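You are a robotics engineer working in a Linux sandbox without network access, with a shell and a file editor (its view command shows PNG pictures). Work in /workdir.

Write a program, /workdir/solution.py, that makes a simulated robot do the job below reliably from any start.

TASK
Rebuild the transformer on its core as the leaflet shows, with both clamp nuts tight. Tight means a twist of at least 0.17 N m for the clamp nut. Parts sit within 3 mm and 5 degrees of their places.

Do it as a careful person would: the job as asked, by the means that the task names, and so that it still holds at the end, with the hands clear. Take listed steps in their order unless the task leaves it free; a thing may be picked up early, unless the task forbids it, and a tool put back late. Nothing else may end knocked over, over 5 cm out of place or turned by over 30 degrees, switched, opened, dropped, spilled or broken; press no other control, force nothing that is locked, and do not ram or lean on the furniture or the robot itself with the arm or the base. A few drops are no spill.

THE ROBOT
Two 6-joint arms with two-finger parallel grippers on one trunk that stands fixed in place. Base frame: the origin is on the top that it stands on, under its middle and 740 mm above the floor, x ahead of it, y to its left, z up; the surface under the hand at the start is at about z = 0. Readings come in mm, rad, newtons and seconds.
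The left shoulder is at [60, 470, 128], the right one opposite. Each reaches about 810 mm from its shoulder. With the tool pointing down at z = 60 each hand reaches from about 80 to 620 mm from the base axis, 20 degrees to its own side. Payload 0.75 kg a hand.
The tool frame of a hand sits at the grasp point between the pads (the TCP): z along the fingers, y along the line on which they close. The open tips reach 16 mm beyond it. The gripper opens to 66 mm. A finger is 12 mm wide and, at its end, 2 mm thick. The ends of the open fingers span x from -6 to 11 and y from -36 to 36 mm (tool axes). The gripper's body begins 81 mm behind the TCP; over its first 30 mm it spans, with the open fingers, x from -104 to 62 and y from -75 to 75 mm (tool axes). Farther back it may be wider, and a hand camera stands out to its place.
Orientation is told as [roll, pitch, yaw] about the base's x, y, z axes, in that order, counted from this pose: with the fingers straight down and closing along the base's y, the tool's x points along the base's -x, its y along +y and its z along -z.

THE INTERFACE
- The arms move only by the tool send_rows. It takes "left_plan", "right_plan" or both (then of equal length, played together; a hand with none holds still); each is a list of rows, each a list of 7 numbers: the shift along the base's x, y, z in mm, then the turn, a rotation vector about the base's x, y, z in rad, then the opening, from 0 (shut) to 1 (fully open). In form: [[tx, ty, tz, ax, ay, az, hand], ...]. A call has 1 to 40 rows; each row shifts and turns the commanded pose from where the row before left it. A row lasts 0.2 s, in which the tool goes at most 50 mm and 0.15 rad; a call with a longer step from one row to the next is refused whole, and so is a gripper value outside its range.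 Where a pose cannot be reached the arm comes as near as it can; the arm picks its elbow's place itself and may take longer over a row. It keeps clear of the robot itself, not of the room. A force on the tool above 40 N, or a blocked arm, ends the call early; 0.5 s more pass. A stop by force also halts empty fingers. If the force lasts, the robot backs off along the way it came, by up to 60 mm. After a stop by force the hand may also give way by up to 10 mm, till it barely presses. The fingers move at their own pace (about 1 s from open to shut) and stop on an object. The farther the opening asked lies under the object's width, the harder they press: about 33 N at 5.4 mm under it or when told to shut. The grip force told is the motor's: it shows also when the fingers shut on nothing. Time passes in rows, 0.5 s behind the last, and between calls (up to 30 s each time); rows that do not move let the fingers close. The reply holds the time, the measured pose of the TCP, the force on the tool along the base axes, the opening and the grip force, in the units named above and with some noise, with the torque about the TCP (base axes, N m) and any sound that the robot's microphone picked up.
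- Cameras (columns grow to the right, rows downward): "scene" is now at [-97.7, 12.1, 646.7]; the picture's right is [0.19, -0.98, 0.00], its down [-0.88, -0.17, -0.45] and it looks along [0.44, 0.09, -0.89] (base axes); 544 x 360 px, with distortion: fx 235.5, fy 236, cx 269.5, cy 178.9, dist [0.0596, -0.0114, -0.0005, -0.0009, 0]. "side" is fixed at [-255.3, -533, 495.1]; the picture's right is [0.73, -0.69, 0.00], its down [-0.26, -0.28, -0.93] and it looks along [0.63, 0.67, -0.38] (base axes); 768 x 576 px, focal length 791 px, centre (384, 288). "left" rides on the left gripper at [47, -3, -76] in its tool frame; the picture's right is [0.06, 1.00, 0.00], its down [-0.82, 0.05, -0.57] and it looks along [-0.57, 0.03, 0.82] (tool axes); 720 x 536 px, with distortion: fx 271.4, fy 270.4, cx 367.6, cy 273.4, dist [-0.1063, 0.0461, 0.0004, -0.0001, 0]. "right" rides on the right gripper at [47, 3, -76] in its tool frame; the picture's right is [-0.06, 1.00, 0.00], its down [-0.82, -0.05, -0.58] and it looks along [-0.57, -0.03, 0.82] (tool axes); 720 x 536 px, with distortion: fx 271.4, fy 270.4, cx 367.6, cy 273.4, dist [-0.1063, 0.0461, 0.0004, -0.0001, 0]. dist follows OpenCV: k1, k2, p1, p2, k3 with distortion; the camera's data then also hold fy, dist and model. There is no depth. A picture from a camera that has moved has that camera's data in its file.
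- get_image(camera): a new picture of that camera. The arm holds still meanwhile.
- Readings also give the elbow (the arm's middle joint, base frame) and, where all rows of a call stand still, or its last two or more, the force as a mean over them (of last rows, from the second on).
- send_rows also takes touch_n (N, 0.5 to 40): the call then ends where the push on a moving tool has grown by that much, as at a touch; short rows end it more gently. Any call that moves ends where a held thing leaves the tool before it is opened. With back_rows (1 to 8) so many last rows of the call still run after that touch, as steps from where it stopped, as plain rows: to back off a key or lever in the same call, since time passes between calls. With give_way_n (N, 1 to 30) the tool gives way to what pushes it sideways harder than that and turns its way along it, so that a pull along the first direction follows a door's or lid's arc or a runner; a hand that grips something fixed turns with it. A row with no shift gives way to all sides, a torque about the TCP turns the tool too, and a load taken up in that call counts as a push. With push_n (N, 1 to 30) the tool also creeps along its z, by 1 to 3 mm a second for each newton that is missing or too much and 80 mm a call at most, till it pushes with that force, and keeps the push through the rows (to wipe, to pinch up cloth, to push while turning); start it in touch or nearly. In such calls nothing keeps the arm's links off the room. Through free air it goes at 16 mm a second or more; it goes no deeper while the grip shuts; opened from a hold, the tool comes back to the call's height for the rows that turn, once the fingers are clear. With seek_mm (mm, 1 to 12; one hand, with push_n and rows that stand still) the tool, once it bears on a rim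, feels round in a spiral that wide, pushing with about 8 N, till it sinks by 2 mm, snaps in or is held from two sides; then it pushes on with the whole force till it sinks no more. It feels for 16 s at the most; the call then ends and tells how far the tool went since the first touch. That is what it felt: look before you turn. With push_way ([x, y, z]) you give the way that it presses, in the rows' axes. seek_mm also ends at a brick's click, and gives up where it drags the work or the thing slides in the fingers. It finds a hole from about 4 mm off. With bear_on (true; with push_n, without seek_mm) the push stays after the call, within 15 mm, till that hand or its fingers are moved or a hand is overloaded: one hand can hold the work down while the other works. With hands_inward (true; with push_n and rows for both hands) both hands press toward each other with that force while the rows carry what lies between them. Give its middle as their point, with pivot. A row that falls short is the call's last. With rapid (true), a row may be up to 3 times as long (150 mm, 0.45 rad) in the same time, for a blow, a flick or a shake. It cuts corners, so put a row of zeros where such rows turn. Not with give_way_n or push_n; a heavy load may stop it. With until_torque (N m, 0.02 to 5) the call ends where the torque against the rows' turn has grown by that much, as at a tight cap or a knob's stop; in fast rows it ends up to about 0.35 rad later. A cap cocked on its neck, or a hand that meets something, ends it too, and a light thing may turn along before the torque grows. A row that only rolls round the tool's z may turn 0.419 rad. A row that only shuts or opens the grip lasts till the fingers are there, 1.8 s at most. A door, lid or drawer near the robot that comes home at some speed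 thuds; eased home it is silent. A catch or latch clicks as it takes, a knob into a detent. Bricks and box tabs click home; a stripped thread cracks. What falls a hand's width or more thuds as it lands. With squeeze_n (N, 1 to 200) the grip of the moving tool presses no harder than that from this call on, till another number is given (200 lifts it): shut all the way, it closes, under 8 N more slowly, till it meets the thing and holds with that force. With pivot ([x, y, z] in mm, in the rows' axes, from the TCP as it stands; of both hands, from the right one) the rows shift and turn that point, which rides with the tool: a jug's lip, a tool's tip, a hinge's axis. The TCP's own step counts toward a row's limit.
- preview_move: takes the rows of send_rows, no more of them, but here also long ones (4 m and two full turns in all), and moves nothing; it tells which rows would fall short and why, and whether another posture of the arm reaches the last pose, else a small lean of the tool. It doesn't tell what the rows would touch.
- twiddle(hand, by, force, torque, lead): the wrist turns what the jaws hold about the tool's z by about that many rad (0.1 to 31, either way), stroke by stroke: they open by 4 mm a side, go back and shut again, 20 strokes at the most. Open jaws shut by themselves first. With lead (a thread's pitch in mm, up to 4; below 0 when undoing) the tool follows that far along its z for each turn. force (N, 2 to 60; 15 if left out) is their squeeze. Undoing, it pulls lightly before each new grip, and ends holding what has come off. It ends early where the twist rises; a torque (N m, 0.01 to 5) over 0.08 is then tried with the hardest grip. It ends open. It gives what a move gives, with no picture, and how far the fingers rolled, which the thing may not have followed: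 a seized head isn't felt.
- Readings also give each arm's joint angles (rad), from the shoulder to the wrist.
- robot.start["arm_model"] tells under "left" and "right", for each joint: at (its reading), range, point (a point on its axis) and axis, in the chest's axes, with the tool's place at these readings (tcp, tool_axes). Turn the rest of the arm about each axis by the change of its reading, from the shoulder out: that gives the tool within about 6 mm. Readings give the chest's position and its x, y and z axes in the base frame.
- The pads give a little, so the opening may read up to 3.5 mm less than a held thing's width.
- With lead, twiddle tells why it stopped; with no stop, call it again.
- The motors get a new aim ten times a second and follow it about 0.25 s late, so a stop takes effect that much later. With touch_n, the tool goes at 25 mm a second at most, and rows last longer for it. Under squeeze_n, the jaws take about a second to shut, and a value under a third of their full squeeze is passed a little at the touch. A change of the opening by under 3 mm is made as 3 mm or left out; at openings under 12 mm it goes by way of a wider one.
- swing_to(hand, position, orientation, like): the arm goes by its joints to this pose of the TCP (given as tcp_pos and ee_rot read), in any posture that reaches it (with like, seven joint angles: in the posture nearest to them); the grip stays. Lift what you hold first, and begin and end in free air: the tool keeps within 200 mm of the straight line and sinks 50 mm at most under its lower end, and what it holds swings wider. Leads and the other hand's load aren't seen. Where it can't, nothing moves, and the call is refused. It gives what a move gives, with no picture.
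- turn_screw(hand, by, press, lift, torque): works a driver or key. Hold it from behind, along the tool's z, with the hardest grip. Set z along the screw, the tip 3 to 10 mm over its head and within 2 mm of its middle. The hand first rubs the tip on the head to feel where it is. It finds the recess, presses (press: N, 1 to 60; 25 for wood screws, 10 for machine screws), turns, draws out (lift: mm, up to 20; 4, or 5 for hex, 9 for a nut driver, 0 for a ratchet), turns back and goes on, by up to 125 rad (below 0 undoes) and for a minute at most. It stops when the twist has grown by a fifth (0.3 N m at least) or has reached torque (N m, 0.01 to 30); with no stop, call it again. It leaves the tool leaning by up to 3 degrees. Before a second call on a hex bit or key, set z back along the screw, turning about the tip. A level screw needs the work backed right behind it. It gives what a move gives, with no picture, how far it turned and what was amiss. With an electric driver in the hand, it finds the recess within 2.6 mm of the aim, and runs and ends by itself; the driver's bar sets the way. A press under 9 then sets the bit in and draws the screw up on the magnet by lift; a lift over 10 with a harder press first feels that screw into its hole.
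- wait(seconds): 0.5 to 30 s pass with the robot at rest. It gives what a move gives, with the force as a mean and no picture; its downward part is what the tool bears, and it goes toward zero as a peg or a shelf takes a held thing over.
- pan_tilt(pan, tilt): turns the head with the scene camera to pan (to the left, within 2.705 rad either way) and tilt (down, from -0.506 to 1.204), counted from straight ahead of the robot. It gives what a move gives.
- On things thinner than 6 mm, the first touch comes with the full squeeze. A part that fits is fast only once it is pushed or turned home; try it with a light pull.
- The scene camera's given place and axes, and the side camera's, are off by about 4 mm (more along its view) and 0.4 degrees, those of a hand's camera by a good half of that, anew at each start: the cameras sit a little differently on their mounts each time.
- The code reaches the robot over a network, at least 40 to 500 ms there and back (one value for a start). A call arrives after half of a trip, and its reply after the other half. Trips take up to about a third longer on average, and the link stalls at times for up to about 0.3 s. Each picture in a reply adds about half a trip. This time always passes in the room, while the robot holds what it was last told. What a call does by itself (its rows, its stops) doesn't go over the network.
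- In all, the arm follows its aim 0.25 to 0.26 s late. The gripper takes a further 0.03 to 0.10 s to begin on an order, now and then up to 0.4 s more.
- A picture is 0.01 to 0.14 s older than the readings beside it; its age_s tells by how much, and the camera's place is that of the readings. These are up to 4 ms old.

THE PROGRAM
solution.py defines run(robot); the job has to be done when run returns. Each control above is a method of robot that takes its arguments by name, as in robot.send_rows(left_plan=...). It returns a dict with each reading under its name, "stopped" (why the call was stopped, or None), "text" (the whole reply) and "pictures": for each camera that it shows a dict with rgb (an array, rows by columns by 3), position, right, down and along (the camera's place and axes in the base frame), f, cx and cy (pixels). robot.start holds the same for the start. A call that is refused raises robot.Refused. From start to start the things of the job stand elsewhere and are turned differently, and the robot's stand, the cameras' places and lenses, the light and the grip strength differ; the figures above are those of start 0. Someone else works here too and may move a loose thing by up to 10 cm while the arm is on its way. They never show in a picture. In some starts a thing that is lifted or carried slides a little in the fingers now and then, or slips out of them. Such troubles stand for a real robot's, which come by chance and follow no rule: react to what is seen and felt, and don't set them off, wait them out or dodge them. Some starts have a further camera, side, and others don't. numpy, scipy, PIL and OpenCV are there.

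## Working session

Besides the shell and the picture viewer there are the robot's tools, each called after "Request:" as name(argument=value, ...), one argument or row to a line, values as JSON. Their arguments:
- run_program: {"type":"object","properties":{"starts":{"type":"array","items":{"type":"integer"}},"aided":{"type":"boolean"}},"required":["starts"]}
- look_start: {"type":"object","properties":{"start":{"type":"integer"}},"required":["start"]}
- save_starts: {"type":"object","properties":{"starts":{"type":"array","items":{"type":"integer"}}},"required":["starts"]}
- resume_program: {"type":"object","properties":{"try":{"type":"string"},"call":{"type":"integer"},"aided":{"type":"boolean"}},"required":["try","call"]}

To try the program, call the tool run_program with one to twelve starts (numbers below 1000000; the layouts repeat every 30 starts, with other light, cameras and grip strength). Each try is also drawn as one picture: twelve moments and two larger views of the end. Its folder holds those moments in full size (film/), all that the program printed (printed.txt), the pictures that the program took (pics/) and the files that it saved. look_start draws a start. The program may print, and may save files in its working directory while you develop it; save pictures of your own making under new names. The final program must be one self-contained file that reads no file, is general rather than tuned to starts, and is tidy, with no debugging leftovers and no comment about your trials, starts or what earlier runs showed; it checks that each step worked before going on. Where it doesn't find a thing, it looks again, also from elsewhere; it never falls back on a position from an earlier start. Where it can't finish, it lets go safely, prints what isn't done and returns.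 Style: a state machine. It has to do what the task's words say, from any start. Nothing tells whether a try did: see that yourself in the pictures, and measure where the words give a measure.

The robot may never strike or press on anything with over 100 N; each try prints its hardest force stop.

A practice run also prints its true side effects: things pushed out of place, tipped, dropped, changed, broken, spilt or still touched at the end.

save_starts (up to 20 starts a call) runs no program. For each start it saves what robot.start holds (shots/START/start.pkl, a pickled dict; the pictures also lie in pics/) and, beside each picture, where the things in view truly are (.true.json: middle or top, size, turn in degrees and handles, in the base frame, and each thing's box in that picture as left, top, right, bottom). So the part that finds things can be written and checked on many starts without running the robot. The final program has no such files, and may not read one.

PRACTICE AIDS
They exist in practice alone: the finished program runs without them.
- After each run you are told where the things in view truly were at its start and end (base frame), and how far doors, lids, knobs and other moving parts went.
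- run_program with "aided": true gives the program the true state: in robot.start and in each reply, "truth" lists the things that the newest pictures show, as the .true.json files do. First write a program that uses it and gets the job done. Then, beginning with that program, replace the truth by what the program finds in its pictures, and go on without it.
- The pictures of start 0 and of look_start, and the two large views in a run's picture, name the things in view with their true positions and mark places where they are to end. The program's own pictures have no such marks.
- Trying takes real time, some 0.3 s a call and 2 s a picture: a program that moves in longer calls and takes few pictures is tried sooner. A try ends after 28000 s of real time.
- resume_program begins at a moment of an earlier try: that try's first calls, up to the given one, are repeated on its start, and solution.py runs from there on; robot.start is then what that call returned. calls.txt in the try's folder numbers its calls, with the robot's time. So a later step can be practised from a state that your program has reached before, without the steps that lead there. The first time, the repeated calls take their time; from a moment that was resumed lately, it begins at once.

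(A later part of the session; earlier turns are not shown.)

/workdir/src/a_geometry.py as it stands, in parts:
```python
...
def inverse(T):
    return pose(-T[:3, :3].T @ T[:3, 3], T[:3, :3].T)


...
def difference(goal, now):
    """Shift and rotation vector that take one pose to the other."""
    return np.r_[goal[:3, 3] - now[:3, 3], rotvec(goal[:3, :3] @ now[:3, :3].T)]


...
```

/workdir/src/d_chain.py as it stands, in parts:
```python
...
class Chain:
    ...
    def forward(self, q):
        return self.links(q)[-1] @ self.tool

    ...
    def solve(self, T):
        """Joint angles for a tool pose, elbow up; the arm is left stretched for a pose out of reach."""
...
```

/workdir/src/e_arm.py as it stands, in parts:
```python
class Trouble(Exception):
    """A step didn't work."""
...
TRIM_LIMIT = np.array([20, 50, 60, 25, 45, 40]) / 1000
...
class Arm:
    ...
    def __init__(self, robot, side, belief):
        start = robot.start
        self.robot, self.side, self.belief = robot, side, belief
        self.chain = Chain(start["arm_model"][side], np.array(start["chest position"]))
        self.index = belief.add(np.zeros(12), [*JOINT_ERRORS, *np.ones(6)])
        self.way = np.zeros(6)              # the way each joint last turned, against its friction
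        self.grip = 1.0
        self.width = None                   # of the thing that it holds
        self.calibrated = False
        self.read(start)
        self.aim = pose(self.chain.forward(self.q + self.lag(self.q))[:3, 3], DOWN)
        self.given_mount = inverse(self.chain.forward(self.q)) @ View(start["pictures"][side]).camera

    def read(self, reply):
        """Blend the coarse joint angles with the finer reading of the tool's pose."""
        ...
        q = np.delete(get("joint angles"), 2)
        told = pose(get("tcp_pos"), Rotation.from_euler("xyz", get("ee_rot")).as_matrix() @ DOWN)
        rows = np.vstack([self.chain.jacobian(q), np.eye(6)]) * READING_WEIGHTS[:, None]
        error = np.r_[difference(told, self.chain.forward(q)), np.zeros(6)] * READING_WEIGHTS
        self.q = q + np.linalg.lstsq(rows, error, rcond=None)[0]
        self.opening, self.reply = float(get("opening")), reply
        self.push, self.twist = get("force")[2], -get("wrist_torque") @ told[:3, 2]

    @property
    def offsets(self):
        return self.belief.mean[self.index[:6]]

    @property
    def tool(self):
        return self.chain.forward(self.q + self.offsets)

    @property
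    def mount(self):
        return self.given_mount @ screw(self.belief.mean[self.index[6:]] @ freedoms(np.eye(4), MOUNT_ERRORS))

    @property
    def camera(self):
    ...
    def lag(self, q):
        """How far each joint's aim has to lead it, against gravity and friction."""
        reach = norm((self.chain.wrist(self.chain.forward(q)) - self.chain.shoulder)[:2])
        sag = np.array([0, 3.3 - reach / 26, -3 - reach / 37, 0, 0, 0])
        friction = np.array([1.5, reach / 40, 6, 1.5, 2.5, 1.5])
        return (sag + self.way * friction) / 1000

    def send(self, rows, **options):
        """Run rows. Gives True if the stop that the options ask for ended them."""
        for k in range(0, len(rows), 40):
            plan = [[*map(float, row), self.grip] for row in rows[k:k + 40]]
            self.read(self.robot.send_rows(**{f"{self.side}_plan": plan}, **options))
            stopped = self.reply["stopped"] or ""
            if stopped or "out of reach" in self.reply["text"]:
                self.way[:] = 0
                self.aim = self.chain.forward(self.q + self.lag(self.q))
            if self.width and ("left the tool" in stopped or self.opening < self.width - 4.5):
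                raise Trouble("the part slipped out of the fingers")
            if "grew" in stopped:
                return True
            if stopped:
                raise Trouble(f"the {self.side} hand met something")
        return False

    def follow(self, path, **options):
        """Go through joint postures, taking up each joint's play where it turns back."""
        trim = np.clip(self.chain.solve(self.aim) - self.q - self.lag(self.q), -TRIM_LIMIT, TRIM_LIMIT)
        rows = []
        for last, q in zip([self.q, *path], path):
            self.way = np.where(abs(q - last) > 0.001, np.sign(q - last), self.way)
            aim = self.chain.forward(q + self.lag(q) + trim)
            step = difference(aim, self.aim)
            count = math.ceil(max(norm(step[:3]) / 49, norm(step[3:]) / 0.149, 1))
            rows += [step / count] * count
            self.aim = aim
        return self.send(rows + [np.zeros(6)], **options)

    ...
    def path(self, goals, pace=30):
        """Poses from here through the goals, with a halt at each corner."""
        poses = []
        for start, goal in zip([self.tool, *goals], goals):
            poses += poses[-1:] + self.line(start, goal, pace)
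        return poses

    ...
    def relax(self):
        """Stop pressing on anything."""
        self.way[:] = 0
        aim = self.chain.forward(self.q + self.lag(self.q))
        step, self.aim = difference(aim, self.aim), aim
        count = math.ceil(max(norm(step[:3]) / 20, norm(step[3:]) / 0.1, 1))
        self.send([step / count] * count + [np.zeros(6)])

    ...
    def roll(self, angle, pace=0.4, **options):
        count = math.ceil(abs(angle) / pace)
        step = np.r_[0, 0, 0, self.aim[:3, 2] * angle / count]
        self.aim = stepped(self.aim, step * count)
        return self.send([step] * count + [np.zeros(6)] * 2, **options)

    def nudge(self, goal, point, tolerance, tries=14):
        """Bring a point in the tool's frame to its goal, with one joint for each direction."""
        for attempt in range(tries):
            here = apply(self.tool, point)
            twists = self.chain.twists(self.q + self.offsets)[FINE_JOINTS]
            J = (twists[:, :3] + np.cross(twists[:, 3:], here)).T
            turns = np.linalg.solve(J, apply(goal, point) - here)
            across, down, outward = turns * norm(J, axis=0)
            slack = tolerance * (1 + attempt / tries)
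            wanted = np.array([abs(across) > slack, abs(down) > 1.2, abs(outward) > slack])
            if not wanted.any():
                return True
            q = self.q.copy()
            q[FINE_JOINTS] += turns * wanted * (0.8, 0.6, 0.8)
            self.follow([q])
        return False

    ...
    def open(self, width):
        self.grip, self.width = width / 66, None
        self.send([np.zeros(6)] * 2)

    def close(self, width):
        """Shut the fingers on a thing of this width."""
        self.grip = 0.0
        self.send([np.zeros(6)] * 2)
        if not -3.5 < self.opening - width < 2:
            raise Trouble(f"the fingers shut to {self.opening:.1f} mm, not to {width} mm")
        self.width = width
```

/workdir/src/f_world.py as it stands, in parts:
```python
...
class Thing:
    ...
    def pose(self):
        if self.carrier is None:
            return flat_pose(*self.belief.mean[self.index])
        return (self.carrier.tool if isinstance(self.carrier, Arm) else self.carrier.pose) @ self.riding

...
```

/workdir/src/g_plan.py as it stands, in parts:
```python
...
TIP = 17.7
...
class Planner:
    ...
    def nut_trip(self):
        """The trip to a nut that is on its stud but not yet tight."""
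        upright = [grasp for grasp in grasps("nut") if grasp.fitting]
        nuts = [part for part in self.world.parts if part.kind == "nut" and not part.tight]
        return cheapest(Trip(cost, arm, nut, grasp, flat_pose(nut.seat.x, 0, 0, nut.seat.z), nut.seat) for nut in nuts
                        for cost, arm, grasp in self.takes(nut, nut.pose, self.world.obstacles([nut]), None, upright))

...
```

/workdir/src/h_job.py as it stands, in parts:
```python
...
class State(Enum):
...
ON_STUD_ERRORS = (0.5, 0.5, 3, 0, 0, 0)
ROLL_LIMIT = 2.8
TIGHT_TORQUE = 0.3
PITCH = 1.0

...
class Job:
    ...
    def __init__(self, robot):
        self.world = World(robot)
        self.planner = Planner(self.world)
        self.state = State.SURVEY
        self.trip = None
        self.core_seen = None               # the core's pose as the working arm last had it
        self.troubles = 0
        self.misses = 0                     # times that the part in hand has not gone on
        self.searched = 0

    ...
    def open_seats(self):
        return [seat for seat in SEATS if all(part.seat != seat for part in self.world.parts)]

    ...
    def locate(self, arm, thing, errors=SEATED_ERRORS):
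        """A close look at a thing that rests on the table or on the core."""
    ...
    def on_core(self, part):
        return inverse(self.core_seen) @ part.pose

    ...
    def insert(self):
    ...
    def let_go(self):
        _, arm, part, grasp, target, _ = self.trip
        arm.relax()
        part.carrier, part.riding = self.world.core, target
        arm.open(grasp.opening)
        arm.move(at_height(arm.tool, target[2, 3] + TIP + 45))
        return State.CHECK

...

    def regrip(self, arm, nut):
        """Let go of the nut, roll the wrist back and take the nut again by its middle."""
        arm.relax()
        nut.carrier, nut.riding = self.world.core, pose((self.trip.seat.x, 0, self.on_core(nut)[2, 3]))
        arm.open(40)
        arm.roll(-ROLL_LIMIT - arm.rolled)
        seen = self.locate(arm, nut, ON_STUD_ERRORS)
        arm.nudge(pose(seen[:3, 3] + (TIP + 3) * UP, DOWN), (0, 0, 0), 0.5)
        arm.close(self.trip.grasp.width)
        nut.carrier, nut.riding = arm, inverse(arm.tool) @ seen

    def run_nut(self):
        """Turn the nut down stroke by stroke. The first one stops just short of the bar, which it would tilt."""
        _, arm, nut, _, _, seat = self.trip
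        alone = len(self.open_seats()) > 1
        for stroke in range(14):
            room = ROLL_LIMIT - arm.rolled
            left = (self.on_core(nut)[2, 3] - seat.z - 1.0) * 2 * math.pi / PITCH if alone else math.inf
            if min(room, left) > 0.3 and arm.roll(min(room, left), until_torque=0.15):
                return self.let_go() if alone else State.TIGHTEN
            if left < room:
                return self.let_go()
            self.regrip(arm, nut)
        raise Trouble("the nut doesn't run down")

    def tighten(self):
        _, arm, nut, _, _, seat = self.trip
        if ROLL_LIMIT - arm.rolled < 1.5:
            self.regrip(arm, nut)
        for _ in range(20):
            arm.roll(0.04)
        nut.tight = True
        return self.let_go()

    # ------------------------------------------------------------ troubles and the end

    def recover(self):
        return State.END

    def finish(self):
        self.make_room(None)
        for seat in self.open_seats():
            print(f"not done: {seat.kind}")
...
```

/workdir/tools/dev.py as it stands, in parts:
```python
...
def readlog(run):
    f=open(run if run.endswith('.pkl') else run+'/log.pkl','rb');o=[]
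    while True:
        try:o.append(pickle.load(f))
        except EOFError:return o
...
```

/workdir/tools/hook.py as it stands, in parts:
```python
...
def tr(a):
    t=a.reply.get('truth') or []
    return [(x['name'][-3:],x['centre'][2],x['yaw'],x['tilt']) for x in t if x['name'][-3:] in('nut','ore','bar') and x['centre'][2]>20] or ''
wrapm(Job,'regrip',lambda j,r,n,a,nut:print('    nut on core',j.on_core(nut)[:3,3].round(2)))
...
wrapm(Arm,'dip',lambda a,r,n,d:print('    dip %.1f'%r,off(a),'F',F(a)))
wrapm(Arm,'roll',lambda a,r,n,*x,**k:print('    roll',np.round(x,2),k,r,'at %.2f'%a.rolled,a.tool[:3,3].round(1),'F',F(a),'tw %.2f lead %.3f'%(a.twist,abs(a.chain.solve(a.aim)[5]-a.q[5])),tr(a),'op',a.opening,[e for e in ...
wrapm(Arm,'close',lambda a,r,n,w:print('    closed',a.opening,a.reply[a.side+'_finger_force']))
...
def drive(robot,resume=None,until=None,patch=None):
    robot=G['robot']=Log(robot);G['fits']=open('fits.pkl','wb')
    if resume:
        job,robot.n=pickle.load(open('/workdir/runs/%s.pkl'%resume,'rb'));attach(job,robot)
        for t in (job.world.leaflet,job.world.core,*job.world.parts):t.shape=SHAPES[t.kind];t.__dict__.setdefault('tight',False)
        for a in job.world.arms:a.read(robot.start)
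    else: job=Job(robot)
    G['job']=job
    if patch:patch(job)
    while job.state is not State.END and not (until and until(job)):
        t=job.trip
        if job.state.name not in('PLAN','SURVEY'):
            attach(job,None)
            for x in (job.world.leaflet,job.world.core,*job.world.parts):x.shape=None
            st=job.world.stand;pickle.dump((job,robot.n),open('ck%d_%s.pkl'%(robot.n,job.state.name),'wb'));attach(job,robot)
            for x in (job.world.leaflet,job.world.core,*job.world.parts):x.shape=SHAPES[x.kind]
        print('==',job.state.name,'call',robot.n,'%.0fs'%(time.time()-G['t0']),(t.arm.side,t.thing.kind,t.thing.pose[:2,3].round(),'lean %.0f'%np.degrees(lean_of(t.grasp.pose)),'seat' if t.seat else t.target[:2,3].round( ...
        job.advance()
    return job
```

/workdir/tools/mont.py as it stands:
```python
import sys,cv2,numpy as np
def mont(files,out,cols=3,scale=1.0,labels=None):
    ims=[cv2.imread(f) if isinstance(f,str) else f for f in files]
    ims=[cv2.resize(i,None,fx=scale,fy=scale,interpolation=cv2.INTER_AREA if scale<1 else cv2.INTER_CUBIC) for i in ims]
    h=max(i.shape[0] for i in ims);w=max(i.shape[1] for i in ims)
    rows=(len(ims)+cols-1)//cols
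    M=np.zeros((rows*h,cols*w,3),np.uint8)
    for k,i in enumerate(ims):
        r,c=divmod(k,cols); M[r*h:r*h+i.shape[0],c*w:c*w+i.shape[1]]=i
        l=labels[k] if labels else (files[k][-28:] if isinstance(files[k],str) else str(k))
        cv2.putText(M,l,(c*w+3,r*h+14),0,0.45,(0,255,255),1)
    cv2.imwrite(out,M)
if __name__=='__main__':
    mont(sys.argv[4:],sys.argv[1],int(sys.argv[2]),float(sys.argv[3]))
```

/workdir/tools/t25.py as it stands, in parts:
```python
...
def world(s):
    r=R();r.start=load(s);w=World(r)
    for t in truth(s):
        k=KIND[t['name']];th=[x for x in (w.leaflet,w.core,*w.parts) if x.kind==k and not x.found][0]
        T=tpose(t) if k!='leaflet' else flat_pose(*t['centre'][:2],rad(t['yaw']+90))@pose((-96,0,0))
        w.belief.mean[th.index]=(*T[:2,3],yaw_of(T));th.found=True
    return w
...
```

```bash
cd /workdir && cat runs/021_start23/printed.txt | cut -c1-600
```

```text
== TIGHTEN call 528 5s 
    roll [-2.07] {} False at -2.79 [278.8 -82.  117.3] F [3 6 1] tw -0.02 lead 0.001 [('ore', 53.0, 103.0, 0), ('bar', 92.0, -76.0, 0), ('nut', 104.0, -13.0, 0), ('nut', 104.0, -27.0, 0)] op 39.9 
    v001 c532 core s0.79 n180 chi0 [ 0.1 -0.2  0.  -0.  -0.  -0. ]
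    v002 c532 nut s0.79 n75 chi0 [-0.2 -0.  -1.1  0.   0.   0. ]
    nudge True 6 calls [0.18 0.1  0.1 ] [  0.2   0.9 134.8]
    closed 23.1 23.2
    nut on core [-67.96   0.22  97.02]
TW {'by': 3, 'force': 60, 'torque': 0.17, 'lead': 1.0} t 775.9 at -1.78 tw -0.009 [1 2 1] [286.5 -84.7 116.8] 37.0 the twist at the wrist rose to the torque asked for [(103.0, 0), (-77.0, 0), (-13.0, 0), (-36.0, 0)] ['fingers rolled: 1.012', 'strokes: 2', 'stopped: the twist at the wrist rose to the torque asked for']
    roll [-1.02] {} False at -2.79 [286.2 -84.3 115.9] F [3 5 1] tw -0.02 lead 0.007 [('ore', 53.0, 103.0, 0), ('bar', 92.0, -77.0, 0), ('nut', 104.0, -13.0, 0), ('nut', 104.0, -36.0, 0)] op 39.9 
    v003 c544 core s0.77 n204 chi0 [-0.1  0.1 -0.  -0.   0.  -0. ]
    v004 c544 nut s0.76 n68 chi0 [-0.1  0.  -0.   0.   0.   0. ]
    nudge True 2 calls [-0.2  -0.21  0.89] [ -1.    1.8 134.1]
    closed 23.3 23.0
    nut on core [-67.94   0.11  96.85]
TW {'by': 3, 'force': 60, 'torque': 0.2, 'lead': 1.0} t 797.5 at -2.28 tw -0.010 [ 0  0 -1] [279.  -82.2 117. ] 37.2 the twist at the wrist rose to the torque asked for [(103.0, 0), (-77.0, 0), (-13.0, 0), (-52.0, 0)] ['fingers rolled: 0.506', 'strokes: 2', 'stopped: the twist at the wrist rose to the torque asked for']
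    roll [-0.52] {} False at -2.79 [279.5 -82.5 117.1] F [-2 -3 -2] tw -0.00 lead 0.006 [('ore', 53.0, 103.0, 0), ('bar', 92.0, -77.0, 0), ('nut', 104.0, -13.0, 0), ('nut', 104.0, -52.0, 0)] op 40.1 
    v005 c552 core s0.79 n140 chi0 [-0.1  0.1  0.   0.   0.  -0. ]
    v006 c552 nut s0.77 n75 chi0 [-0.3  0.1 -0.2  0.   0.   0. ]
    nudge True 6 calls [-0.38  0.4   0.46] [ -1.4   2.4 133.4]
    closed 23.3 23.6
    nut on core [-67.85   0.23  96.83]
TW {'by': 3, 'force': 60, 'torque': 0.25, 'lead': 1.0} t 832.7 at -0.41 tw 0.016 [-1 -1 -2] [ 280.6 -100.8  114.4] 56.9 it turns too hard, or the strokes slip, at about 0.12 N m [(104.0, 0), (-76.0, 0), (-12.0, 0), (-23.0, 0)] ['fingers rolled: 1.902', 'strokes: 3', 'stopped: it turns too hard, or the strokes slip, at about 0.12 N m']
    roll [-2.39] {} False at -2.76 [291.7 -98.3 121.8] F [7 9 6] tw -0.32 lead 0.043 [('ore', 60.0, 104.0, 11), ('bar', 98.0, -76.0, 11), ('nut', 109.0, -13.0, 11), ('nut', 110.0, -23.0, 11)] op 40.3 
    v007 c564 core s0.49 n234 chi9 [-1.4 -1.   0.2 -0.1  0.2  0.2]
    v008 c564 nut s0.20 n51 chi0 [ 0.  -0.2  0.5  0.   0.   0. ]
TIGHTEN: the nut isn't seen on the core
== RECOVER call 564 102s 
```

```bash
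cd /workdir && python - <<'EOF'
import sys;sys.path.insert(0,'tools')
from lib import *
np.set_printoptions(suppress=True,precision=2,linewidth=200)
L=readlog('runs/019_start23')
for i,(k,kw,r) in enumerate(L):
    n=279+i
    if 440<=n<=480 and k=='send_rows' and 'left_plan' in kw:
        P=np.array(kw['left_plan']);print(n,len(P),P[:,:6].sum(0),P[-1,6].round(2),r['left_tcp_pos'],r['left_opening'],np.array(r['left_force']),r['stopped'])
import glob
for run in sorted(glob.glob('runs/*/log.pkl')):
    try:L=readlog(run)
    except Exception as e: print(run,e);continue
    print(run,[max([r.get(h+'_finger_force',0) for k,kw,r in L]) for h in('left','right')])
EOF
cat > solution.py <<'EOF'
import numpy as np
def run(robot):
    rows=[[0]*7]*3
    robot.send_rows(left_plan=rows,right_plan=rows)
    rs=[robot.wait(seconds=1) for _ in range(6)]
    print([round(np.mean([r[h+'_finger_force'] for r in rs]),1) for h in('left','right')],np.std([r['left_wrist_torque'] for r in rs],0).round(3),sorted(robot.start['pictures']))
EOF
```

```text
440 2 [0. 0. 0. 0. 0. 0.] 0.0 [248.2, 44.6, 116.1] 23.3 [ 0.5  0.8 -1.3] None
441 17 [ 0.    0.    0.    0.44 -0.07 -5.58] 0.0 [248.3, 44.8, 115.9] 23.3 [-0.7  2.8 -3.1] None
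442 2 [ 0.17  0.9  -8.13  0.01  0.    0.  ] 0.0 [248.3, 44.8, 115.8] 23.3 [ 0.5 -2.1  4.3] None
443 2 [0. 0. 0. 0. 0. 0.] 0.61 [248.8, 44.0, 115.7] 40.3 [0.7 0.  0.2] None
444 16 [ 0.    0.    0.   -0.42  0.01  5.58] 0.61 [248.7, 43.5, 113.7] 40.3 [ 0.   0.7 -1.7] None
446 2 [-0.65  1.6   6.28 -0.   -0.    0.  ] 0.61 [247.1, 45.7, 114.1] 40.3 [ 3.2 -7.6 -1. ] None
447 2 [ 2.07 -1.13  0.07 -0.01 -0.    0.  ] 0.61 [247.5, 44.3, 113.9] 40.3 [ 2.1 -3.9 -0.9] None
448 2 [ 0.86  0.32  0.76 -0.   -0.    0.  ] 0.61 [249.1, 45.0, 114.4] 40.3 [ 1.  -2.7 -1.4] None
449 2 [0. 0. 0. 0. 0. 0.] 0.0 [248.1, 44.5, 114.3] 23.3 [ 0.5 -3.6 -0.8] None
450 17 [ 0.    0.    0.    0.46 -0.09 -5.58] 0.0 [248.5, 44.8, 113.9] 23.1 [ 1.  -3.4  0. ] None
451 2 [-2.05 -0.92 -9.13  0.    0.    0.  ] 0.0 [248.5, 44.8, 113.9] 23.1 [ 2.5 -5.   7.5] None
452 2 [0. 0. 0. 0. 0. 0.] 0.61 [248.6, 44.9, 113.8] 40.1 [ 0.2 -0.8  1. ] None
453 16 [ 0.    0.    0.   -0.44  0.07  5.57] 0.61 [250.3, 43.5, 112.9] 40.1 [ 0.2  0.6 -1.2] None
455 2 [-2.38  1.34  6.22 -0.   -0.   -0.  ] 0.61 [247.9, 44.4, 112.9] 40.1 [ 3.6 -6.5 -0.3] None
456 2 [ 1.77  0.71  0.87 -0.   -0.    0.  ] 0.61 [247.5, 45.8, 113.2] 40.1 [ 1.  -2.6 -2.4] None
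457 2 [ 0.64 -1.7   0.09 -0.01 -0.   -0.  ] 0.61 [247.4, 44.8, 113.4] 40.1 [ 2.4 -4.6 -1.1] None
458 2 [0.76 0.26 0.   0.   0.   0.  ] 0.61 [248.9, 45.2, 113.8] 40.1 [ 3.5 -8.  -0.5] None
459 2 [0. 0. 0. 0. 0. 0.] 0.0 [248.1, 44.8, 113.9] 23.1 [ 2.4 -5.7  0.2] None
460 16 [ 0.    0.    0.    0.47 -0.13 -5.58] 0.0 [248.2, 44.9, 113.6] 23.1 [-1.5  1.7 -2.4] None
461 2 [-1.13 -0.48 -7.57  0.    0.    0.  ] 0.0 [248.3, 45.0, 113.5] 23.1 [ 1.1 -2.7  4.8] None
462 2 [0. 0. 0. 0. 0. 0.] 0.61 [248.9, 43.7, 113.5] 40.1 [ 0.5 -2.   2.2] None
463 16 [ 0.    0.    0.   -0.45  0.11  5.57] 0.61 [249.3, 43.1, 111.9] 40.1 [-0.7  2.6 -1.9] None
465 2 [-0.81  2.04  6.36 -0.   -0.    0.  ] 0.61 [248.1, 46.3, 111.8] 40.1 [ 0.6  0.  -3.5] None
466 2 [ 0.71 -1.87  1.24 -0.01 -0.   -0.  ] 0.61 [248.6, 45.3, 112.0] 40.1 [ 1.5 -2.9 -3.2] None
467 2 [ 0.   -0.06  0.99 -0.   -0.    0.  ] 0.61 [248.7, 45.2, 112.3] 40.1 [ 1.7 -3.1 -2.5] None
468 2 [ 0.   -0.06  0.82 -0.   -0.    0.  ] 0.61 [248.9, 45.3, 112.7] 40.1 [ 0.3 -0.4 -4.2] None
469 2 [-1.2  -0.61  0.    0.    0.   -0.  ] 0.61 [248.1, 44.8, 113.3] 40.1 [ 2.2 -4.2 -2. ] None
470 2 [0. 0. 0. 0. 0. 0.] 0.0 [247.9, 43.6, 113.5] 23.3 [ 3.2 -8.5  0.8] None
471 17 [ 0.    0.    0.    0.49 -0.2  -5.58] 0.0 [251.9, 47.5, 114.0] 22.7 [-1.7  3.6 -0.4] stopped in row 12 (left hand): the torque grew by the amount asked; the commanded pose is now the measured one
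472 2 [0. 0. 0. 0. 0. 0.] 0.0 [251.9, 47.5, 114.0] 22.7 [-0.9  5.2  0. ] None
473 2 [0. 0. 0. 0. 0. 0.] 0.61 [250.6, 47.1, 114.0] 39.7 [-1.8  4.9 -1.1] None
474 13 [ 0.    0.    0.   -0.35  0.09  4.1 ] 0.61 [249.2, 47.1, 110.1] 39.7 [-0.2  1.9 -2.2] None
476 2 [-1.23 -2.45  7.37 -0.02 -0.01 -0.  ] 0.61 [248.7, 46.4, 111.2] 39.7 [ 0.2  0.4 -4.2] None
477 2 [-0.36 -1.13  1.33 -0.01 -0.   -0.  ] 0.61 [249.0, 44.6, 113.0] 39.7 [ 2.3 -7.4 -2.1] None
478 2 [-0.55  1.36 -0.12  0.01  0.    0.  ] 0.61 [248.7, 44.8, 114.2] 39.7 [ 2.9 -6.1 -1.6] None
479 2 [0. 0. 0. 0. 0. 0.] 0.0 [247.8, 44.7, 114.3] 23.3 [ 2.1 -5.2 -0.8] None
480 3 [ 0.    0.    0.    0.   -0.   -0.04] 0.0 [247.8, 44.7, 114.3] 23.3 [ 4.2 -9.7  0. ] None
runs/004_start1/log.pkl [0.2, 0.2]
runs/005_start1/log.pkl [22.6, 22.6]
runs/006_start10/log.pkl [0.2, 0.2]
runs/006_start11/log.pkl [0.2, 0.3]
runs/006_start2/log.pkl [0.3, 0.2]
runs/006_start25/log.pkl [0.3, 0.2]
runs/007_start10/log.pkl [28.7, 0.2]
runs/008_start10/log.pkl [28.4, 0.1]
runs/009_start10/log.pkl [0.3, 0.3]
runs/010_start10/log.pkl [0.3, 0.2]
runs/011_start1/log.pkl [0.3, 0.3]
runs/012_start10/log.pkl [28.7, 0.3]
runs/013_start10/log.pkl [28.9, 0.3]
runs/014_start30/log.pkl [0.1, 0.2]
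runs/014_start31/log.pkl [0.2, 0.2]
runs/014_start32/log.pkl [0.1, 0.1]
runs/014_start33/log.pkl [0.2, 0.2]
runs/014_start34/log.pkl [0.2, 0.2]
runs/014_start35/log.pkl [0.1, 0.2]
runs/014_start36/log.pkl [0.1, 0.2]
runs/014_start37/log.pkl [0.1, 0.2]
runs/014_start38/log.pkl [0.1, 0.1]
runs/014_start39/log.pkl [0.2, 0.2]
runs/014_start40/log.pkl [0.1, 0.2]
runs/014_start41/log.pkl [0.2, 0.1]
runs/015_start19/log.pkl [29.5, 0.1]
runs/016_start23/log.pkl [23.9, 23.7]
runs/017_start23/log.pkl [0.2, 23.5]
runs/018_start23/log.pkl [0.2, 23.5]
runs/019_start23/log.pkl [23.6, 23.7]
runs/020_start23/log.pkl [0.2, 23.7]
runs/021_start23/log.pkl [0.2, 23.6]
```

Request:
run_program(
  starts=[0,1,2,3,4,5,6,7,8,9,10,11],
)

```text
start 0: the program ran to its end; ended at 13 s after 7 calls; force stops 0; side effects: none; picture: runs/022_start0/film.png
truly, at the start (base frame, mm): transformer core middle [378.0, 6.0, 53.0], turned -99.0 degrees; bare winding middle [185.0, 239.0, 10.0], turned -40.0 degrees; taped winding middle [203.0, 6.0, 10.0], turned 174.0 degrees; iron yoke middle [364.0, 213.0, 8.0], turned -132.0 degrees; clamp bar middle [468.0, 90.0, 5.0], turned -90.0 degrees; small iron shunt middle [260.0, 122.0, 5.0], turned 100.0 degrees; small iron shunt middle [440.0, -139.0, 5.0], turned -158.0 degrees; clamp nut middle [443.0, -211.0, 7.0], turned 48.0 degrees; clamp nut middle [257.0, -84.0, 7.0], turned -138.0 degrees; leaflet middle [665.0, 39.0, 133.0], turned -89.0 degrees
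truly, at the end (base frame, mm): transformer core middle [378.0, 6.0, 53.0], turned -99.0 degrees; bare winding middle [185.0, 239.0, 10.0], turned -40.0 degrees; taped winding middle [203.0, 6.0, 10.0], turned 174.0 degrees; iron yoke middle [364.0, 213.0, 8.0], turned -132.0 degrees; clamp bar middle [468.0, 90.0, 5.0], turned -90.0 degrees; small iron shunt middle [260.0, 122.0, 5.0], turned 100.0 degrees; small iron shunt middle [440.0, -139.0, 5.0], turned -158.0 degrees; clamp nut middle [443.0, -211.0, 7.0], turned 48.0 degrees; clamp nut middle [257.0, -84.0, 7.0], turned -138.0 degrees; leaflet middle [665.0, 39.0, 133.0], turned -89.0 degrees
[np.float64(25.9), np.float64(25.9)] [0.021 0.026 0.008] ['left', 'right', 'scene', 'side']

start 1: the program ran to its end; ended at 11 s after 7 calls; force stops 0; side effects: none; picture: runs/022_start1/film.png
truly, at the start (base frame, mm): transformer core middle [229.0, 151.0, 53.0], turned -100.0 degrees; bare winding middle [452.0, 261.0, 10.0], turned -57.0 degrees; taped winding middle [228.0, -154.0, 10.0], turned 176.0 degrees; iron yoke middle [361.0, 118.0, 8.0], turned 75.0 degrees; clamp bar middle [484.0, 21.0, 5.0], turned 116.0 degrees; small iron shunt middle [491.0, -163.0, 5.0], turned 134.0 degrees; small iron shunt middle [406.0, -157.0, 5.0], turned 158.0 degrees; clamp nut middle [400.0, -22.0, 7.0], turned -3.0 degrees; clamp nut middle [287.0, -83.0, 7.0], turned -119.0 degrees; leaflet middle [671.0, 47.0, 133.0], turned -89.0 degrees
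truly, at the end (base frame, mm): transformer core middle [229.0, 151.0, 53.0], turned -100.0 degrees; bare winding middle [452.0, 261.0, 10.0], turned -57.0 degrees; taped winding middle [228.0, -154.0, 10.0], turned 176.0 degrees; iron yoke middle [361.0, 118.0, 8.0], turned 75.0 degrees; clamp bar middle [484.0, 21.0, 5.0], turned 116.0 degrees; small iron shunt middle [491.0, -163.0, 5.0], turned 134.0 degrees; small iron shunt middle [406.0, -157.0, 5.0], turned 158.0 degrees; clamp nut middle [400.0, -22.0, 7.0], turned -3.0 degrees; clamp nut middle [287.0, -83.0, 7.0], turned -119.0 degrees; leaflet middle [671.0, 47.0, 133.0], turned -89.0 degrees
[np.float64(22.4), np.float64(21.1)] [0.023 0.039 0.014] ['left', 'right', 'scene', 'side']

start 2: the program ran to its end; ended at 12 s after 7 calls; force stops 0; side effects: none; picture: runs/022_start2/film.png
truly, at the start (base frame, mm): transformer core middle [299.0, 0.0, 53.0], turned -21.0 degrees; bare winding middle [289.0, 270.0, 10.0], turned 90.0 degrees; taped winding middle [325.0, -157.0, 10.0], turned 153.0 degrees; iron yoke middle [413.0, 276.0, 8.0], turned 43.0 degrees; clamp bar middle [464.0, 48.0, 5.0], turned -84.0 degrees; small iron shunt middle [317.0, -267.0, 5.0], turned -66.0 degrees; small iron shunt middle [514.0, -195.0, 5.0], turned -131.0 degrees; clamp nut middle [335.0, 198.0, 7.0], turned -46.0 degrees; clamp nut middle [233.0, -109.0, 7.0], turned -4.0 degrees; leaflet middle [654.0, 57.0, 133.0], turned -88.0 degrees
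truly, at the end (base frame, mm): transformer core middle [299.0, 0.0, 53.0], turned -21.0 degrees; bare winding middle [289.0, 270.0, 10.0], turned 90.0 degrees; taped winding middle [325.0, -157.0, 10.0], turned 153.0 degrees; iron yoke middle [413.0, 276.0, 8.0], turned 43.0 degrees; clamp bar middle [464.0, 48.0, 5.0], turned -84.0 degrees; small iron shunt middle [317.0, -267.0, 5.0], turned -66.0 degrees; small iron shunt middle [514.0, -195.0, 5.0], turned -131.0 degrees; clamp nut middle [335.0, 198.0, 7.0], turned -46.0 degrees; clamp nut middle [233.0, -109.0, 7.0], turned -4.0 degrees; leaflet middle [654.0, 57.0, 133.0], turned -88.0 degrees
[np.float64(18.7), np.float64(20.3)] [0.018 0.011 0.014] ['left', 'right', 'scene', 'side']

start 3: the program ran to its end; ended at 12 s after 7 calls; force stops 0; side effects: none; picture: runs/022_start3/film.png
truly, at the start (base frame, mm): transformer core middle [301.0, 23.0, 53.0], turned -178.0 degrees; bare winding middle [376.0, 168.0, 10.0], turned -32.0 degrees; taped winding middle [389.0, -149.0, 10.0], turned -169.0 degrees; iron yoke middle [530.0, 16.0, 8.0], turned 82.0 degrees; clamp bar middle [444.0, 21.0, 5.0], turned -94.0 degrees; small iron shunt middle [259.0, -252.0, 5.0], turned 104.0 degrees; small iron shunt middle [483.0, -103.0, 5.0], turned 54.0 degrees; clamp nut middle [227.0, 102.0, 7.0], turned -104.0 degrees; clamp nut middle [152.0, 16.0, 7.0], turned -13.0 degrees; leaflet middle [676.0, 102.0, 133.0], turned -88.0 degrees
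truly, at the end (base frame, mm): transformer core middle [301.0, 23.0, 53.0], turned -178.0 degrees; bare winding middle [376.0, 168.0, 10.0], turned -32.0 degrees; taped winding middle [389.0, -149.0, 10.0], turned -169.0 degrees; iron yoke middle [530.0, 16.0, 8.0], turned 82.0 degrees; clamp bar middle [444.0, 21.0, 5.0], turned -94.0 degrees; small iron shunt middle [259.0, -252.0, 5.0], turned 104.0 degrees; small iron shunt middle [483.0, -103.0, 5.0], turned 54.0 degrees; clamp nut middle [227.0, 102.0, 7.0], turned -104.0 degrees; clamp nut middle [152.0, 16.0, 7.0], turned -13.0 degrees; leaflet middle [676.0, 102.0, 133.0], turned -88.0 degrees
[np.float64(17.8), np.float64(16.4)] [0.085 0.079 0.021] ['left', 'right', 'scene', 'side']

start 4: the program ran to its end; ended at 12 s after 7 calls; force stops 0; side effects: none; picture: runs/022_start4/film.png
truly, at the start (base frame, mm): transformer core middle [119.0, 184.0, 53.0], turned 154.0 degrees; bare winding middle [332.0, 239.0, 10.0], turned -144.0 degrees; taped winding middle [243.0, -172.0, 10.0], turned -27.0 degrees; iron yoke middle [142.0, 14.0, 8.0], turned -112.0 degrees; clamp bar middle [379.0, 58.0, 5.0], turned -99.0 degrees; small iron shunt middle [56.0, -87.0, 5.0], turned 60.0 degrees; small iron shunt middle [304.0, -73.0, 5.0], turned -122.0 degrees; clamp nut middle [404.0, 206.0, 7.0], turned 82.0 degrees; clamp nut middle [389.0, -207.0, 7.0], turned -54.0 degrees; leaflet middle [538.0, 57.0, 133.0], turned -90.0 degrees
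truly, at the end (base frame, mm): transformer core middle [119.0, 184.0, 53.0], turned 154.0 degrees; bare winding middle [332.0, 239.0, 10.0], turned -144.0 degrees; taped winding middle [243.0, -172.0, 10.0], turned -27.0 degrees; iron yoke middle [142.0, 14.0, 8.0], turned -112.0 degrees; clamp bar middle [379.0, 58.0, 5.0], turned -99.0 degrees; small iron shunt middle [56.0, -87.0, 5.0], turned 60.0 degrees; small iron shunt middle [304.0, -73.0, 5.0], turned -122.0 degrees; clamp nut middle [404.0, 206.0, 7.0], turned 82.0 degrees; clamp nut middle [389.0, -207.0, 7.0], turned -54.0 degrees; leaflet middle [538.0, 57.0, 133.0], turned -90.0 degrees
[np.float64(23.8), np.float64(25.9)] [0.019 0.021 0.011] ['left', 'right', 'scene', 'side']

start 5: the program ran to its end; ended at 14 s after 7 calls; force stops 0; side effects: none; picture: runs/022_start5/film.png
truly, at the start (base frame, mm): transformer core middle [391.0, 15.0, 53.0], turned 81.0 degrees; bare winding middle [419.0, 222.0, 10.0], turned 86.0 degrees; taped winding middle [202.0, -103.0, 10.0], turned -105.0 degrees; iron yoke middle [290.0, 232.0, 8.0], turned 137.0 degrees; clamp bar middle [523.0, 203.0, 5.0], turned 93.0 degrees; small iron shunt middle [284.0, -103.0, 5.0], turned 82.0 degrees; small iron shunt middle [358.0, -303.0, 5.0], turned 152.0 degrees; clamp nut middle [223.0, 62.0, 7.0], turned -82.0 degrees; clamp nut middle [419.0, -242.0, 7.0], turned -168.0 degrees; leaflet middle [605.0, -137.0, 133.0], turned -87.0 degrees
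truly, at the end (base frame, mm): transformer core middle [391.0, 15.0, 53.0], turned 81.0 degrees; bare winding middle [419.0, 222.0, 10.0], turned 86.0 degrees; taped winding middle [202.0, -103.0, 10.0], turned -105.0 degrees; iron yoke middle [290.0, 232.0, 8.0], turned 137.0 degrees; clamp bar middle [523.0, 203.0, 5.0], turned 93.0 degrees; small iron shunt middle [284.0, -103.0, 5.0], turned 82.0 degrees; small iron shunt middle [358.0, -303.0, 5.0], turned 152.0 degrees; clamp nut middle [223.0, 62.0, 7.0], turned -82.0 degrees; clamp nut middle [419.0, -242.0, 7.0], turned -168.0 degrees; leaflet middle [605.0, -137.0, 133.0], turned -87.0 degrees
[np.float64(25.3), np.float64(23.0)] [0.024 0.023 0.016] ['left', 'right', 'scene', 'side']

start 6: the program ran to its end; ended at 13 s after 7 calls; force stops 0; side effects: none; picture: runs/022_start6/film.png
truly, at the start (base frame, mm): transformer core middle [214.0, 305.0, 53.0], turned -61.0 degrees; bare winding middle [94.0, 158.0, 10.0], turned 177.0 degrees; taped winding middle [340.0, -61.0, 10.0], turned 146.0 degrees; iron yoke middle [222.0, -42.0, 8.0], turned 14.0 degrees; clamp bar middle [321.0, -232.0, 5.0], turned -31.0 degrees; small iron shunt middle [185.0, -247.0, 5.0], turned -179.0 degrees; small iron shunt middle [110.0, -26.0, 5.0], turned -118.0 degrees; clamp nut middle [71.0, -116.0, 7.0], turned 129.0 degrees; clamp nut middle [326.0, 99.0, 7.0], turned -65.0 degrees; leaflet middle [516.0, 81.0, 133.0], turned -90.0 degrees
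truly, at the end (base frame, mm): transformer core middle [214.0, 305.0, 53.0], turned -61.0 degrees; bare winding middle [94.0, 158.0, 10.0], turned 177.0 degrees; taped winding middle [340.0, -61.0, 10.0], turned 146.0 degrees; iron yoke middle [222.0, -42.0, 8.0], turned 14.0 degrees; clamp bar middle [321.0, -232.0, 5.0], turned -31.0 degrees; small iron shunt middle [185.0, -247.0, 5.0], turned -179.0 degrees; small iron shunt middle [110.0, -26.0, 5.0], turned -118.0 degrees; clamp nut middle [71.0, -116.0, 7.0], turned 129.0 degrees; clamp nut middle [326.0, 99.0, 7.0], turned -65.0 degrees; leaflet middle [516.0, 81.0, 133.0], turned -90.0 degrees
[np.float64(24.2), np.float64(25.0)] [0.016 0.024 0.018] ['left', 'right', 'scene', 'side']

start 7: the program ran to its end; ended at 12 s after 7 calls; force stops 0; side effects: none; picture: runs/022_start7/film.png
truly, at the start (base frame, mm): transformer core middle [388.0, 51.0, 53.0], turned 91.0 degrees; bare winding middle [347.0, 229.0, 10.0], turned 132.0 degrees; taped winding middle [496.0, 103.0, 10.0], turned -167.0 degrees; iron yoke middle [374.0, -107.0, 8.0], turned 101.0 degrees; clamp bar middle [166.0, -40.0, 5.0], turned 76.0 degrees; small iron shunt middle [421.0, -209.0, 5.0], turned -159.0 degrees; small iron shunt middle [276.0, 108.0, 5.0], turned 148.0 degrees; clamp nut middle [497.0, -5.0, 7.0], turned 108.0 degrees; clamp nut middle [430.0, -86.0, 7.0], turned 107.0 degrees; leaflet middle [664.0, 44.0, 133.0], turned -90.0 degrees
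truly, at the end (base frame, mm): transformer core middle [388.0, 51.0, 53.0], turned 91.0 degrees; bare winding middle [347.0, 229.0, 10.0], turned 132.0 degrees; taped winding middle [496.0, 103.0, 10.0], turned -167.0 degrees; iron yoke middle [374.0, -107.0, 8.0], turned 101.0 degrees; clamp bar middle [166.0, -40.0, 5.0], turned 76.0 degrees; small iron shunt middle [421.0, -209.0, 5.0], turned -159.0 degrees; small iron shunt middle [276.0, 108.0, 5.0], turned 148.0 degrees; clamp nut middle [497.0, -5.0, 7.0], turned 108.0 degrees; clamp nut middle [430.0, -86.0, 7.0], turned 107.0 degrees; leaflet middle [664.0, 44.0, 133.0], turned -90.0 degrees
[np.float64(23.6), np.float64(24.5)] [0.059 0.047 0.023] ['left', 'right', 'scene', 'side']

start 8: the program ran to its end; ended at 12 s after 7 calls; force stops 0; side effects: none; picture: runs/022_start8/film.png
truly, at the start (base frame, mm): transformer core middle [360.0, 44.0, 53.0], turned -93.0 degrees; bare winding middle [376.0, 274.0, 10.0], turned 159.0 degrees; taped winding middle [216.0, -112.0, 10.0], turned -54.0 degrees; iron yoke middle [254.0, 190.0, 8.0], turned -26.0 degrees; clamp bar middle [477.0, 46.0, 5.0], turned -89.0 degrees; small iron shunt middle [274.0, 97.0, 5.0], turned 153.0 degrees; small iron shunt middle [309.0, -76.0, 5.0], turned 81.0 degrees; clamp nut middle [364.0, -88.0, 7.0], turned 2.0 degrees; clamp nut middle [475.0, -121.0, 7.0], turned 12.0 degrees; leaflet middle [632.0, 119.0, 133.0], turned -85.0 degrees
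truly, at the end (base frame, mm): transformer core middle [360.0, 44.0, 53.0], turned -93.0 degrees; bare winding middle [376.0, 274.0, 10.0], turned 159.0 degrees; taped winding middle [216.0, -112.0, 10.0], turned -54.0 degrees; iron yoke middle [254.0, 190.0, 8.0], turned -26.0 degrees; clamp bar middle [477.0, 46.0, 5.0], turned -89.0 degrees; small iron shunt middle [274.0, 97.0, 5.0], turned 153.0 degrees; small iron shunt middle [309.0, -76.0, 5.0], turned 81.0 degrees; clamp nut middle [364.0, -88.0, 7.0], turned 2.0 degrees; clamp nut middle [475.0, -121.0, 7.0], turned 12.0 degrees; leaflet middle [632.0, 119.0, 133.0], turned -85.0 degrees
[np.float64(22.1), np.float64(20.5)] [0.037 0.019 0.013] ['left', 'right', 'scene', 'side']

start 9: the program ran to its end; ended at 13 s after 7 calls; force stops 0; side effects: none; picture: runs/022_start9/film.png
truly, at the start (base frame, mm): transformer core middle [450.0, 55.0, 53.0], turned -116.0 degrees; bare winding middle [116.0, 131.0, 10.0], turned 14.0 degrees; taped winding middle [324.0, -133.0, 10.0], turned 59.0 degrees; iron yoke middle [305.0, -18.0, 8.0], turned -106.0 degrees; clamp bar middle [140.0, -95.0, 5.0], turned 9.0 degrees; small iron shunt middle [180.0, 26.0, 5.0], turned -15.0 degrees; small iron shunt middle [470.0, -170.0, 5.0], turned -7.0 degrees; clamp nut middle [319.0, 189.0, 7.0], turned -44.0 degrees; clamp nut middle [400.0, -95.0, 7.0], turned -34.0 degrees; leaflet middle [649.0, 88.0, 133.0], turned -92.0 degrees
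truly, at the end (base frame, mm): transformer core middle [450.0, 55.0, 53.0], turned -116.0 degrees; bare winding middle [116.0, 131.0, 10.0], turned 14.0 degrees; taped winding middle [324.0, -133.0, 10.0], turned 59.0 degrees; iron yoke middle [305.0, -18.0, 8.0], turned -106.0 degrees; clamp bar middle [140.0, -95.0, 5.0], turned 9.0 degrees; small iron shunt middle [180.0, 26.0, 5.0], turned -15.0 degrees; small iron shunt middle [470.0, -170.0, 5.0], turned -7.0 degrees; clamp nut middle [319.0, 189.0, 7.0], turned -44.0 degrees; clamp nut middle [400.0, -95.0, 7.0], turned -34.0 degrees; leaflet middle [649.0, 88.0, 133.0], turned -92.0 degrees
[np.float64(20.5), np.float64(21.8)] [0.031 0.025 0.016] ['left', 'right', 'scene', 'side']

start 10: the program ran to its end; ended at 12 s after 7 calls; force stops 0; side effects: none; picture: runs/022_start10/film.png
truly, at the start (base frame, mm): transformer core middle [294.0, 84.0, 53.0], turned 37.0 degrees; bare winding middle [223.0, 236.0, 10.0], turned -5.0 degrees; taped winding middle [295.0, -91.0, 10.0], turned 11.0 degrees; iron yoke middle [45.0, 186.0, 8.0], turned -180.0 degrees; clamp bar middle [111.0, -29.0, 5.0], turned -105.0 degrees; small iron shunt middle [330.0, -166.0, 5.0], turned -40.0 degrees; small iron shunt middle [362.0, -235.0, 5.0], turned -124.0 degrees; clamp nut middle [99.0, 104.0, 7.0], turned 61.0 degrees; clamp nut middle [217.0, -130.0, 7.0], turned -150.0 degrees; leaflet middle [564.0, 74.0, 133.0], turned -87.0 degrees
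truly, at the end (base frame, mm): transformer core middle [294.0, 84.0, 53.0], turned 37.0 degrees; bare winding middle [223.0, 236.0, 10.0], turned -5.0 degrees; taped winding middle [295.0, -91.0, 10.0], turned 11.0 degrees; iron yoke middle [45.0, 186.0, 8.0], turned -180.0 degrees; clamp bar middle [111.0, -29.0, 5.0], turned -105.0 degrees; small iron shunt middle [330.0, -166.0, 5.0], turned -40.0 degrees; small iron shunt middle [362.0, -235.0, 5.0], turned -124.0 degrees; clamp nut middle [99.0, 104.0, 7.0], turned 61.0 degrees; clamp nut middle [217.0, -130.0, 7.0], turned -150.0 degrees; leaflet middle [564.0, 74.0, 133.0], turned -87.0 degrees
[np.float64(22.1), np.float64(20.6)] [0.011 0.021 0.012] ['left', 'right', 'scene', 'side']

start 11: the program ran to its end; ended at 12 s after 7 calls; force stops 0; side effects: none; picture: runs/022_start11/film.png
truly, at the start (base frame, mm): transformer core middle [199.0, 36.0, 53.0], turned 120.0 degrees; bare winding middle [382.0, 316.0, 10.0], turned 123.0 degrees; taped winding middle [326.0, -166.0, 10.0], turned -19.0 degrees; iron yoke middle [159.0, 230.0, 8.0], turned -133.0 degrees; clamp bar middle [332.0, -13.0, 5.0], turned 80.0 degrees; small iron shunt middle [242.0, -148.0, 5.0], turned -71.0 degrees; small iron shunt middle [357.0, 113.0, 5.0], turned -179.0 degrees; clamp nut middle [397.0, -53.0, 7.0], turned -139.0 degrees; clamp nut middle [433.0, -239.0, 7.0], turned -33.0 degrees; leaflet middle [614.0, 60.0, 133.0], turned -92.0 degrees
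truly, at the end (base frame, mm): transformer core middle [199.0, 36.0, 53.0], turned 120.0 degrees; bare winding middle [382.0, 316.0, 10.0], turned 123.0 degrees; taped winding middle [326.0, -166.0, 10.0], turned -19.0 degrees; iron yoke middle [159.0, 230.0, 8.0], turned -133.0 degrees; clamp bar middle [332.0, -13.0, 5.0], turned 80.0 degrees; small iron shunt middle [242.0, -148.0, 5.0], turned -71.0 degrees; small iron shunt middle [357.0, 113.0, 5.0], turned -179.0 degrees; clamp nut middle [397.0, -53.0, 7.0], turned -139.0 degrees; clamp nut middle [433.0, -239.0, 7.0], turned -33.0 degrees; leaflet middle [614.0, 60.0, 133.0], turned -92.0 degrees
[np.float64(21.8), np.float64(20.5)] [0.021 0.017 0.018] ['left', 'right', 'scene', 'side']
```

```bash
cd /workdir && python - <<'EOF'
p='src/e_arm.py';s=open(p).read()
s=s.replace('''        self.grip = 1.0
        self.width = None ''','''        self.free_trim = np.zeros(6)        # the trim with nothing in the hand
        self.grip = 1.0
        self.width = None ''')
s=s.replace('''    def send(self, rows, **options):''','''    @property
    def trim(self):
        """How much more the aim leads the joints now than lag expects."""
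        return np.clip(self.chain.solve(self.aim) - self.q - self.lag(self.q), -TRIM_LIMIT, TRIM_LIMIT)

    def send(self, rows, **options):''')
s=s.replace('''        trim = np.clip(self.chain.solve(self.aim) - self.q - self.lag(self.q), -TRIM_LIMIT, TRIM_LIMIT)
        rows = []
''','''        trim, rows = self.trim, []
''')
s=s.replace('''        aim = self.chain.forward(self.q + self.lag(self.q))
        step, self.aim''','''        aim = self.chain.forward(self.q + self.lag(self.q) + self.free_trim)
        step, self.aim''')
s=s.replace('''        self.grip = 0.0
        self.send''','''        self.grip, self.free_trim = 0.0, self.trim
        self.send''')
open(p,'w').write(s)

p='src/h_job.py';s=open(p).read()
a=s.index("    def regrip");b=s.index("    # ------------------------------------------------------------ troubles and the end")
s=s[:a]+'''    def regrip(self, arm, nut):
        """Let go of the nut, roll the wrist back and take the nut again by its middle."""
        around = lambda T: pose(T[:3, 3] + (TIP + 3.3) * UP, DOWN)
        arm.relax()
        nut.carrier, nut.riding = self.world.core, pose((self.trip.seat.x, 0, self.nut_height))
        arm.open(40)
        if not arm.nudge(around(self.core_seen @ nut.riding), (0, 0, 0), 2.5, 2):
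            raise Trouble("the fingers aren't clear of the nut")
        arm.roll(-ROLL_LIMIT - arm.rolled)
        seen = self.locate(arm, nut, ON_STUD_ERRORS)
        self.nut_height = nut.riding[2, 3]
        arm.nudge(around(seen), (0, 0, 0), 0.5, 1)
        arm.close(self.trip.grasp.width)
        nut.carrier, nut.riding = arm, inverse(arm.tool) @ seen

    def run_nut(self):
        """Turn the nut down stroke by stroke. The first one stops just short of the bar, which it would tilt."""
        _, arm, nut, _, _, seat = self.trip
        alone = len(self.open_seats()) > 1
        self.nut_height = self.on_core(nut)[2, 3]
        for _ in range(14):
            left = (self.nut_height - seat.z - 0.7) * 2 * math.pi / PITCH
            room, start = ROLL_LIMIT - arm.rolled, arm.rolled
            stopped = min(room, left) > 0.3 and arm.roll(min(room, left), until_torque=0.15)
            self.nut_height -= (arm.rolled - start) * PITCH / (2 * math.pi)
            if stopped or left < room:
                return self.let_go() if alone else State.TIGHTEN
            self.regrip(arm, nut)
        raise Trouble("the nut doesn't run down")

    def wring(self, arm):
        """Turn on in small steps till the twist is ample or the pads slip; gives the twist that was held."""
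        twists, width = [], arm.opening
        held = lambda: np.convolve(twists, np.ones(4) / 4).max()
        while arm.rolled < ROLL_LIMIT:
            before = arm.tool
            arm.roll(0.12 if np.mean(twists[-2:] or 1) > 0.1 else 0.3)
            twists.append(arm.twist - WRIST_FRICTION)
            slipped = norm(difference(arm.tool, before)[:2]) > 0.8 or arm.opening < width - 0.5
            if held() > AMPLE_TWIST or slipped and len(twists) > 3 and held() > 0.1:
                break
        return held()

    def tighten(self):
        _, arm, nut, _, _, seat = self.trip
        best = 0
        for attempt in range(3):
            self.regrip(arm, nut)
            twist = self.wring(arm)
            print(f"the nut holds {twist:.2f} N m")
            best = max(best, twist)
            if best > AMPLE_TWIST:
                break
        nut.tight += 1
        return self.let_go()

'''+s[b:]
s=s.replace("TIGHT_TORQUE = 0.3\n","TIGHT_TWIST, AMPLE_TWIST = 0.17, 0.26\nWRIST_FRICTION = 0.015\n")
s=s.replace("        self.troubles = 0\n","        self.nut_height = None\n        self.troubles = 0\n")
open(p,'w').write(s)
p='src/e_arm.py';s=open(p).read()
s=s.replace("def nudge(self, goal, point, tolerance, tries=14):","def nudge(self, goal, point, tolerance, height_tolerance=1.2, tries=14):").replace("abs(down) > 1.2,","abs(down) > height_tolerance,")
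open(p,'w').write(s)
p='src/g_plan.py';s=open(p).read()
s=s.replace('''part.kind == "nut" and not part.tight]''','''part.kind == "nut"]
        nuts = [nut for nut in nuts if nut.tight < 2 and nut.tight == min(n.tight for n in nuts) and nut is not getattr(self,'last',None)]''')
open(p,'w').write(s)
p='src/h_job.py';s=open(p).read()
s=s.replace("        nut.tight += 1\n","        nut.tight += 1\n        self.planner.last = nut\n")
open(p,'w').write(s)
p='tools/hook.py';s=open(p).read()
s=s.replace("for a in job.world.arms:a.read(robot.start)","for a in job.world.arms:a.read(robot.start);a.__dict__.setdefault('free_trim',np.zeros(6))")
s=s.replace("return [(x['name'][-3:],x['centre'][2],x['yaw'],x['tilt']) for","return ' '.join('%s %d/%d/%d'%(x['name'][-3:],x['centre'][2],x['yaw'],x['tilt']) for").replace("and x['centre'][2]>20] or ''","and x['centre'][2]>20)")
s=s.replace("np.round(x,2),k,r,","np.round(x,2),'STOP' if r else '',")
open(p,'w').write(s)
EOF
cat > solution.py <<'EOF'
import sys; sys.path.insert(0,'/workdir/tools')
from hook import *
def run(robot):
    drive(robot,resume='019_start23/ck396_RUN_NUT')
EOF
```

```text
(no output)
```

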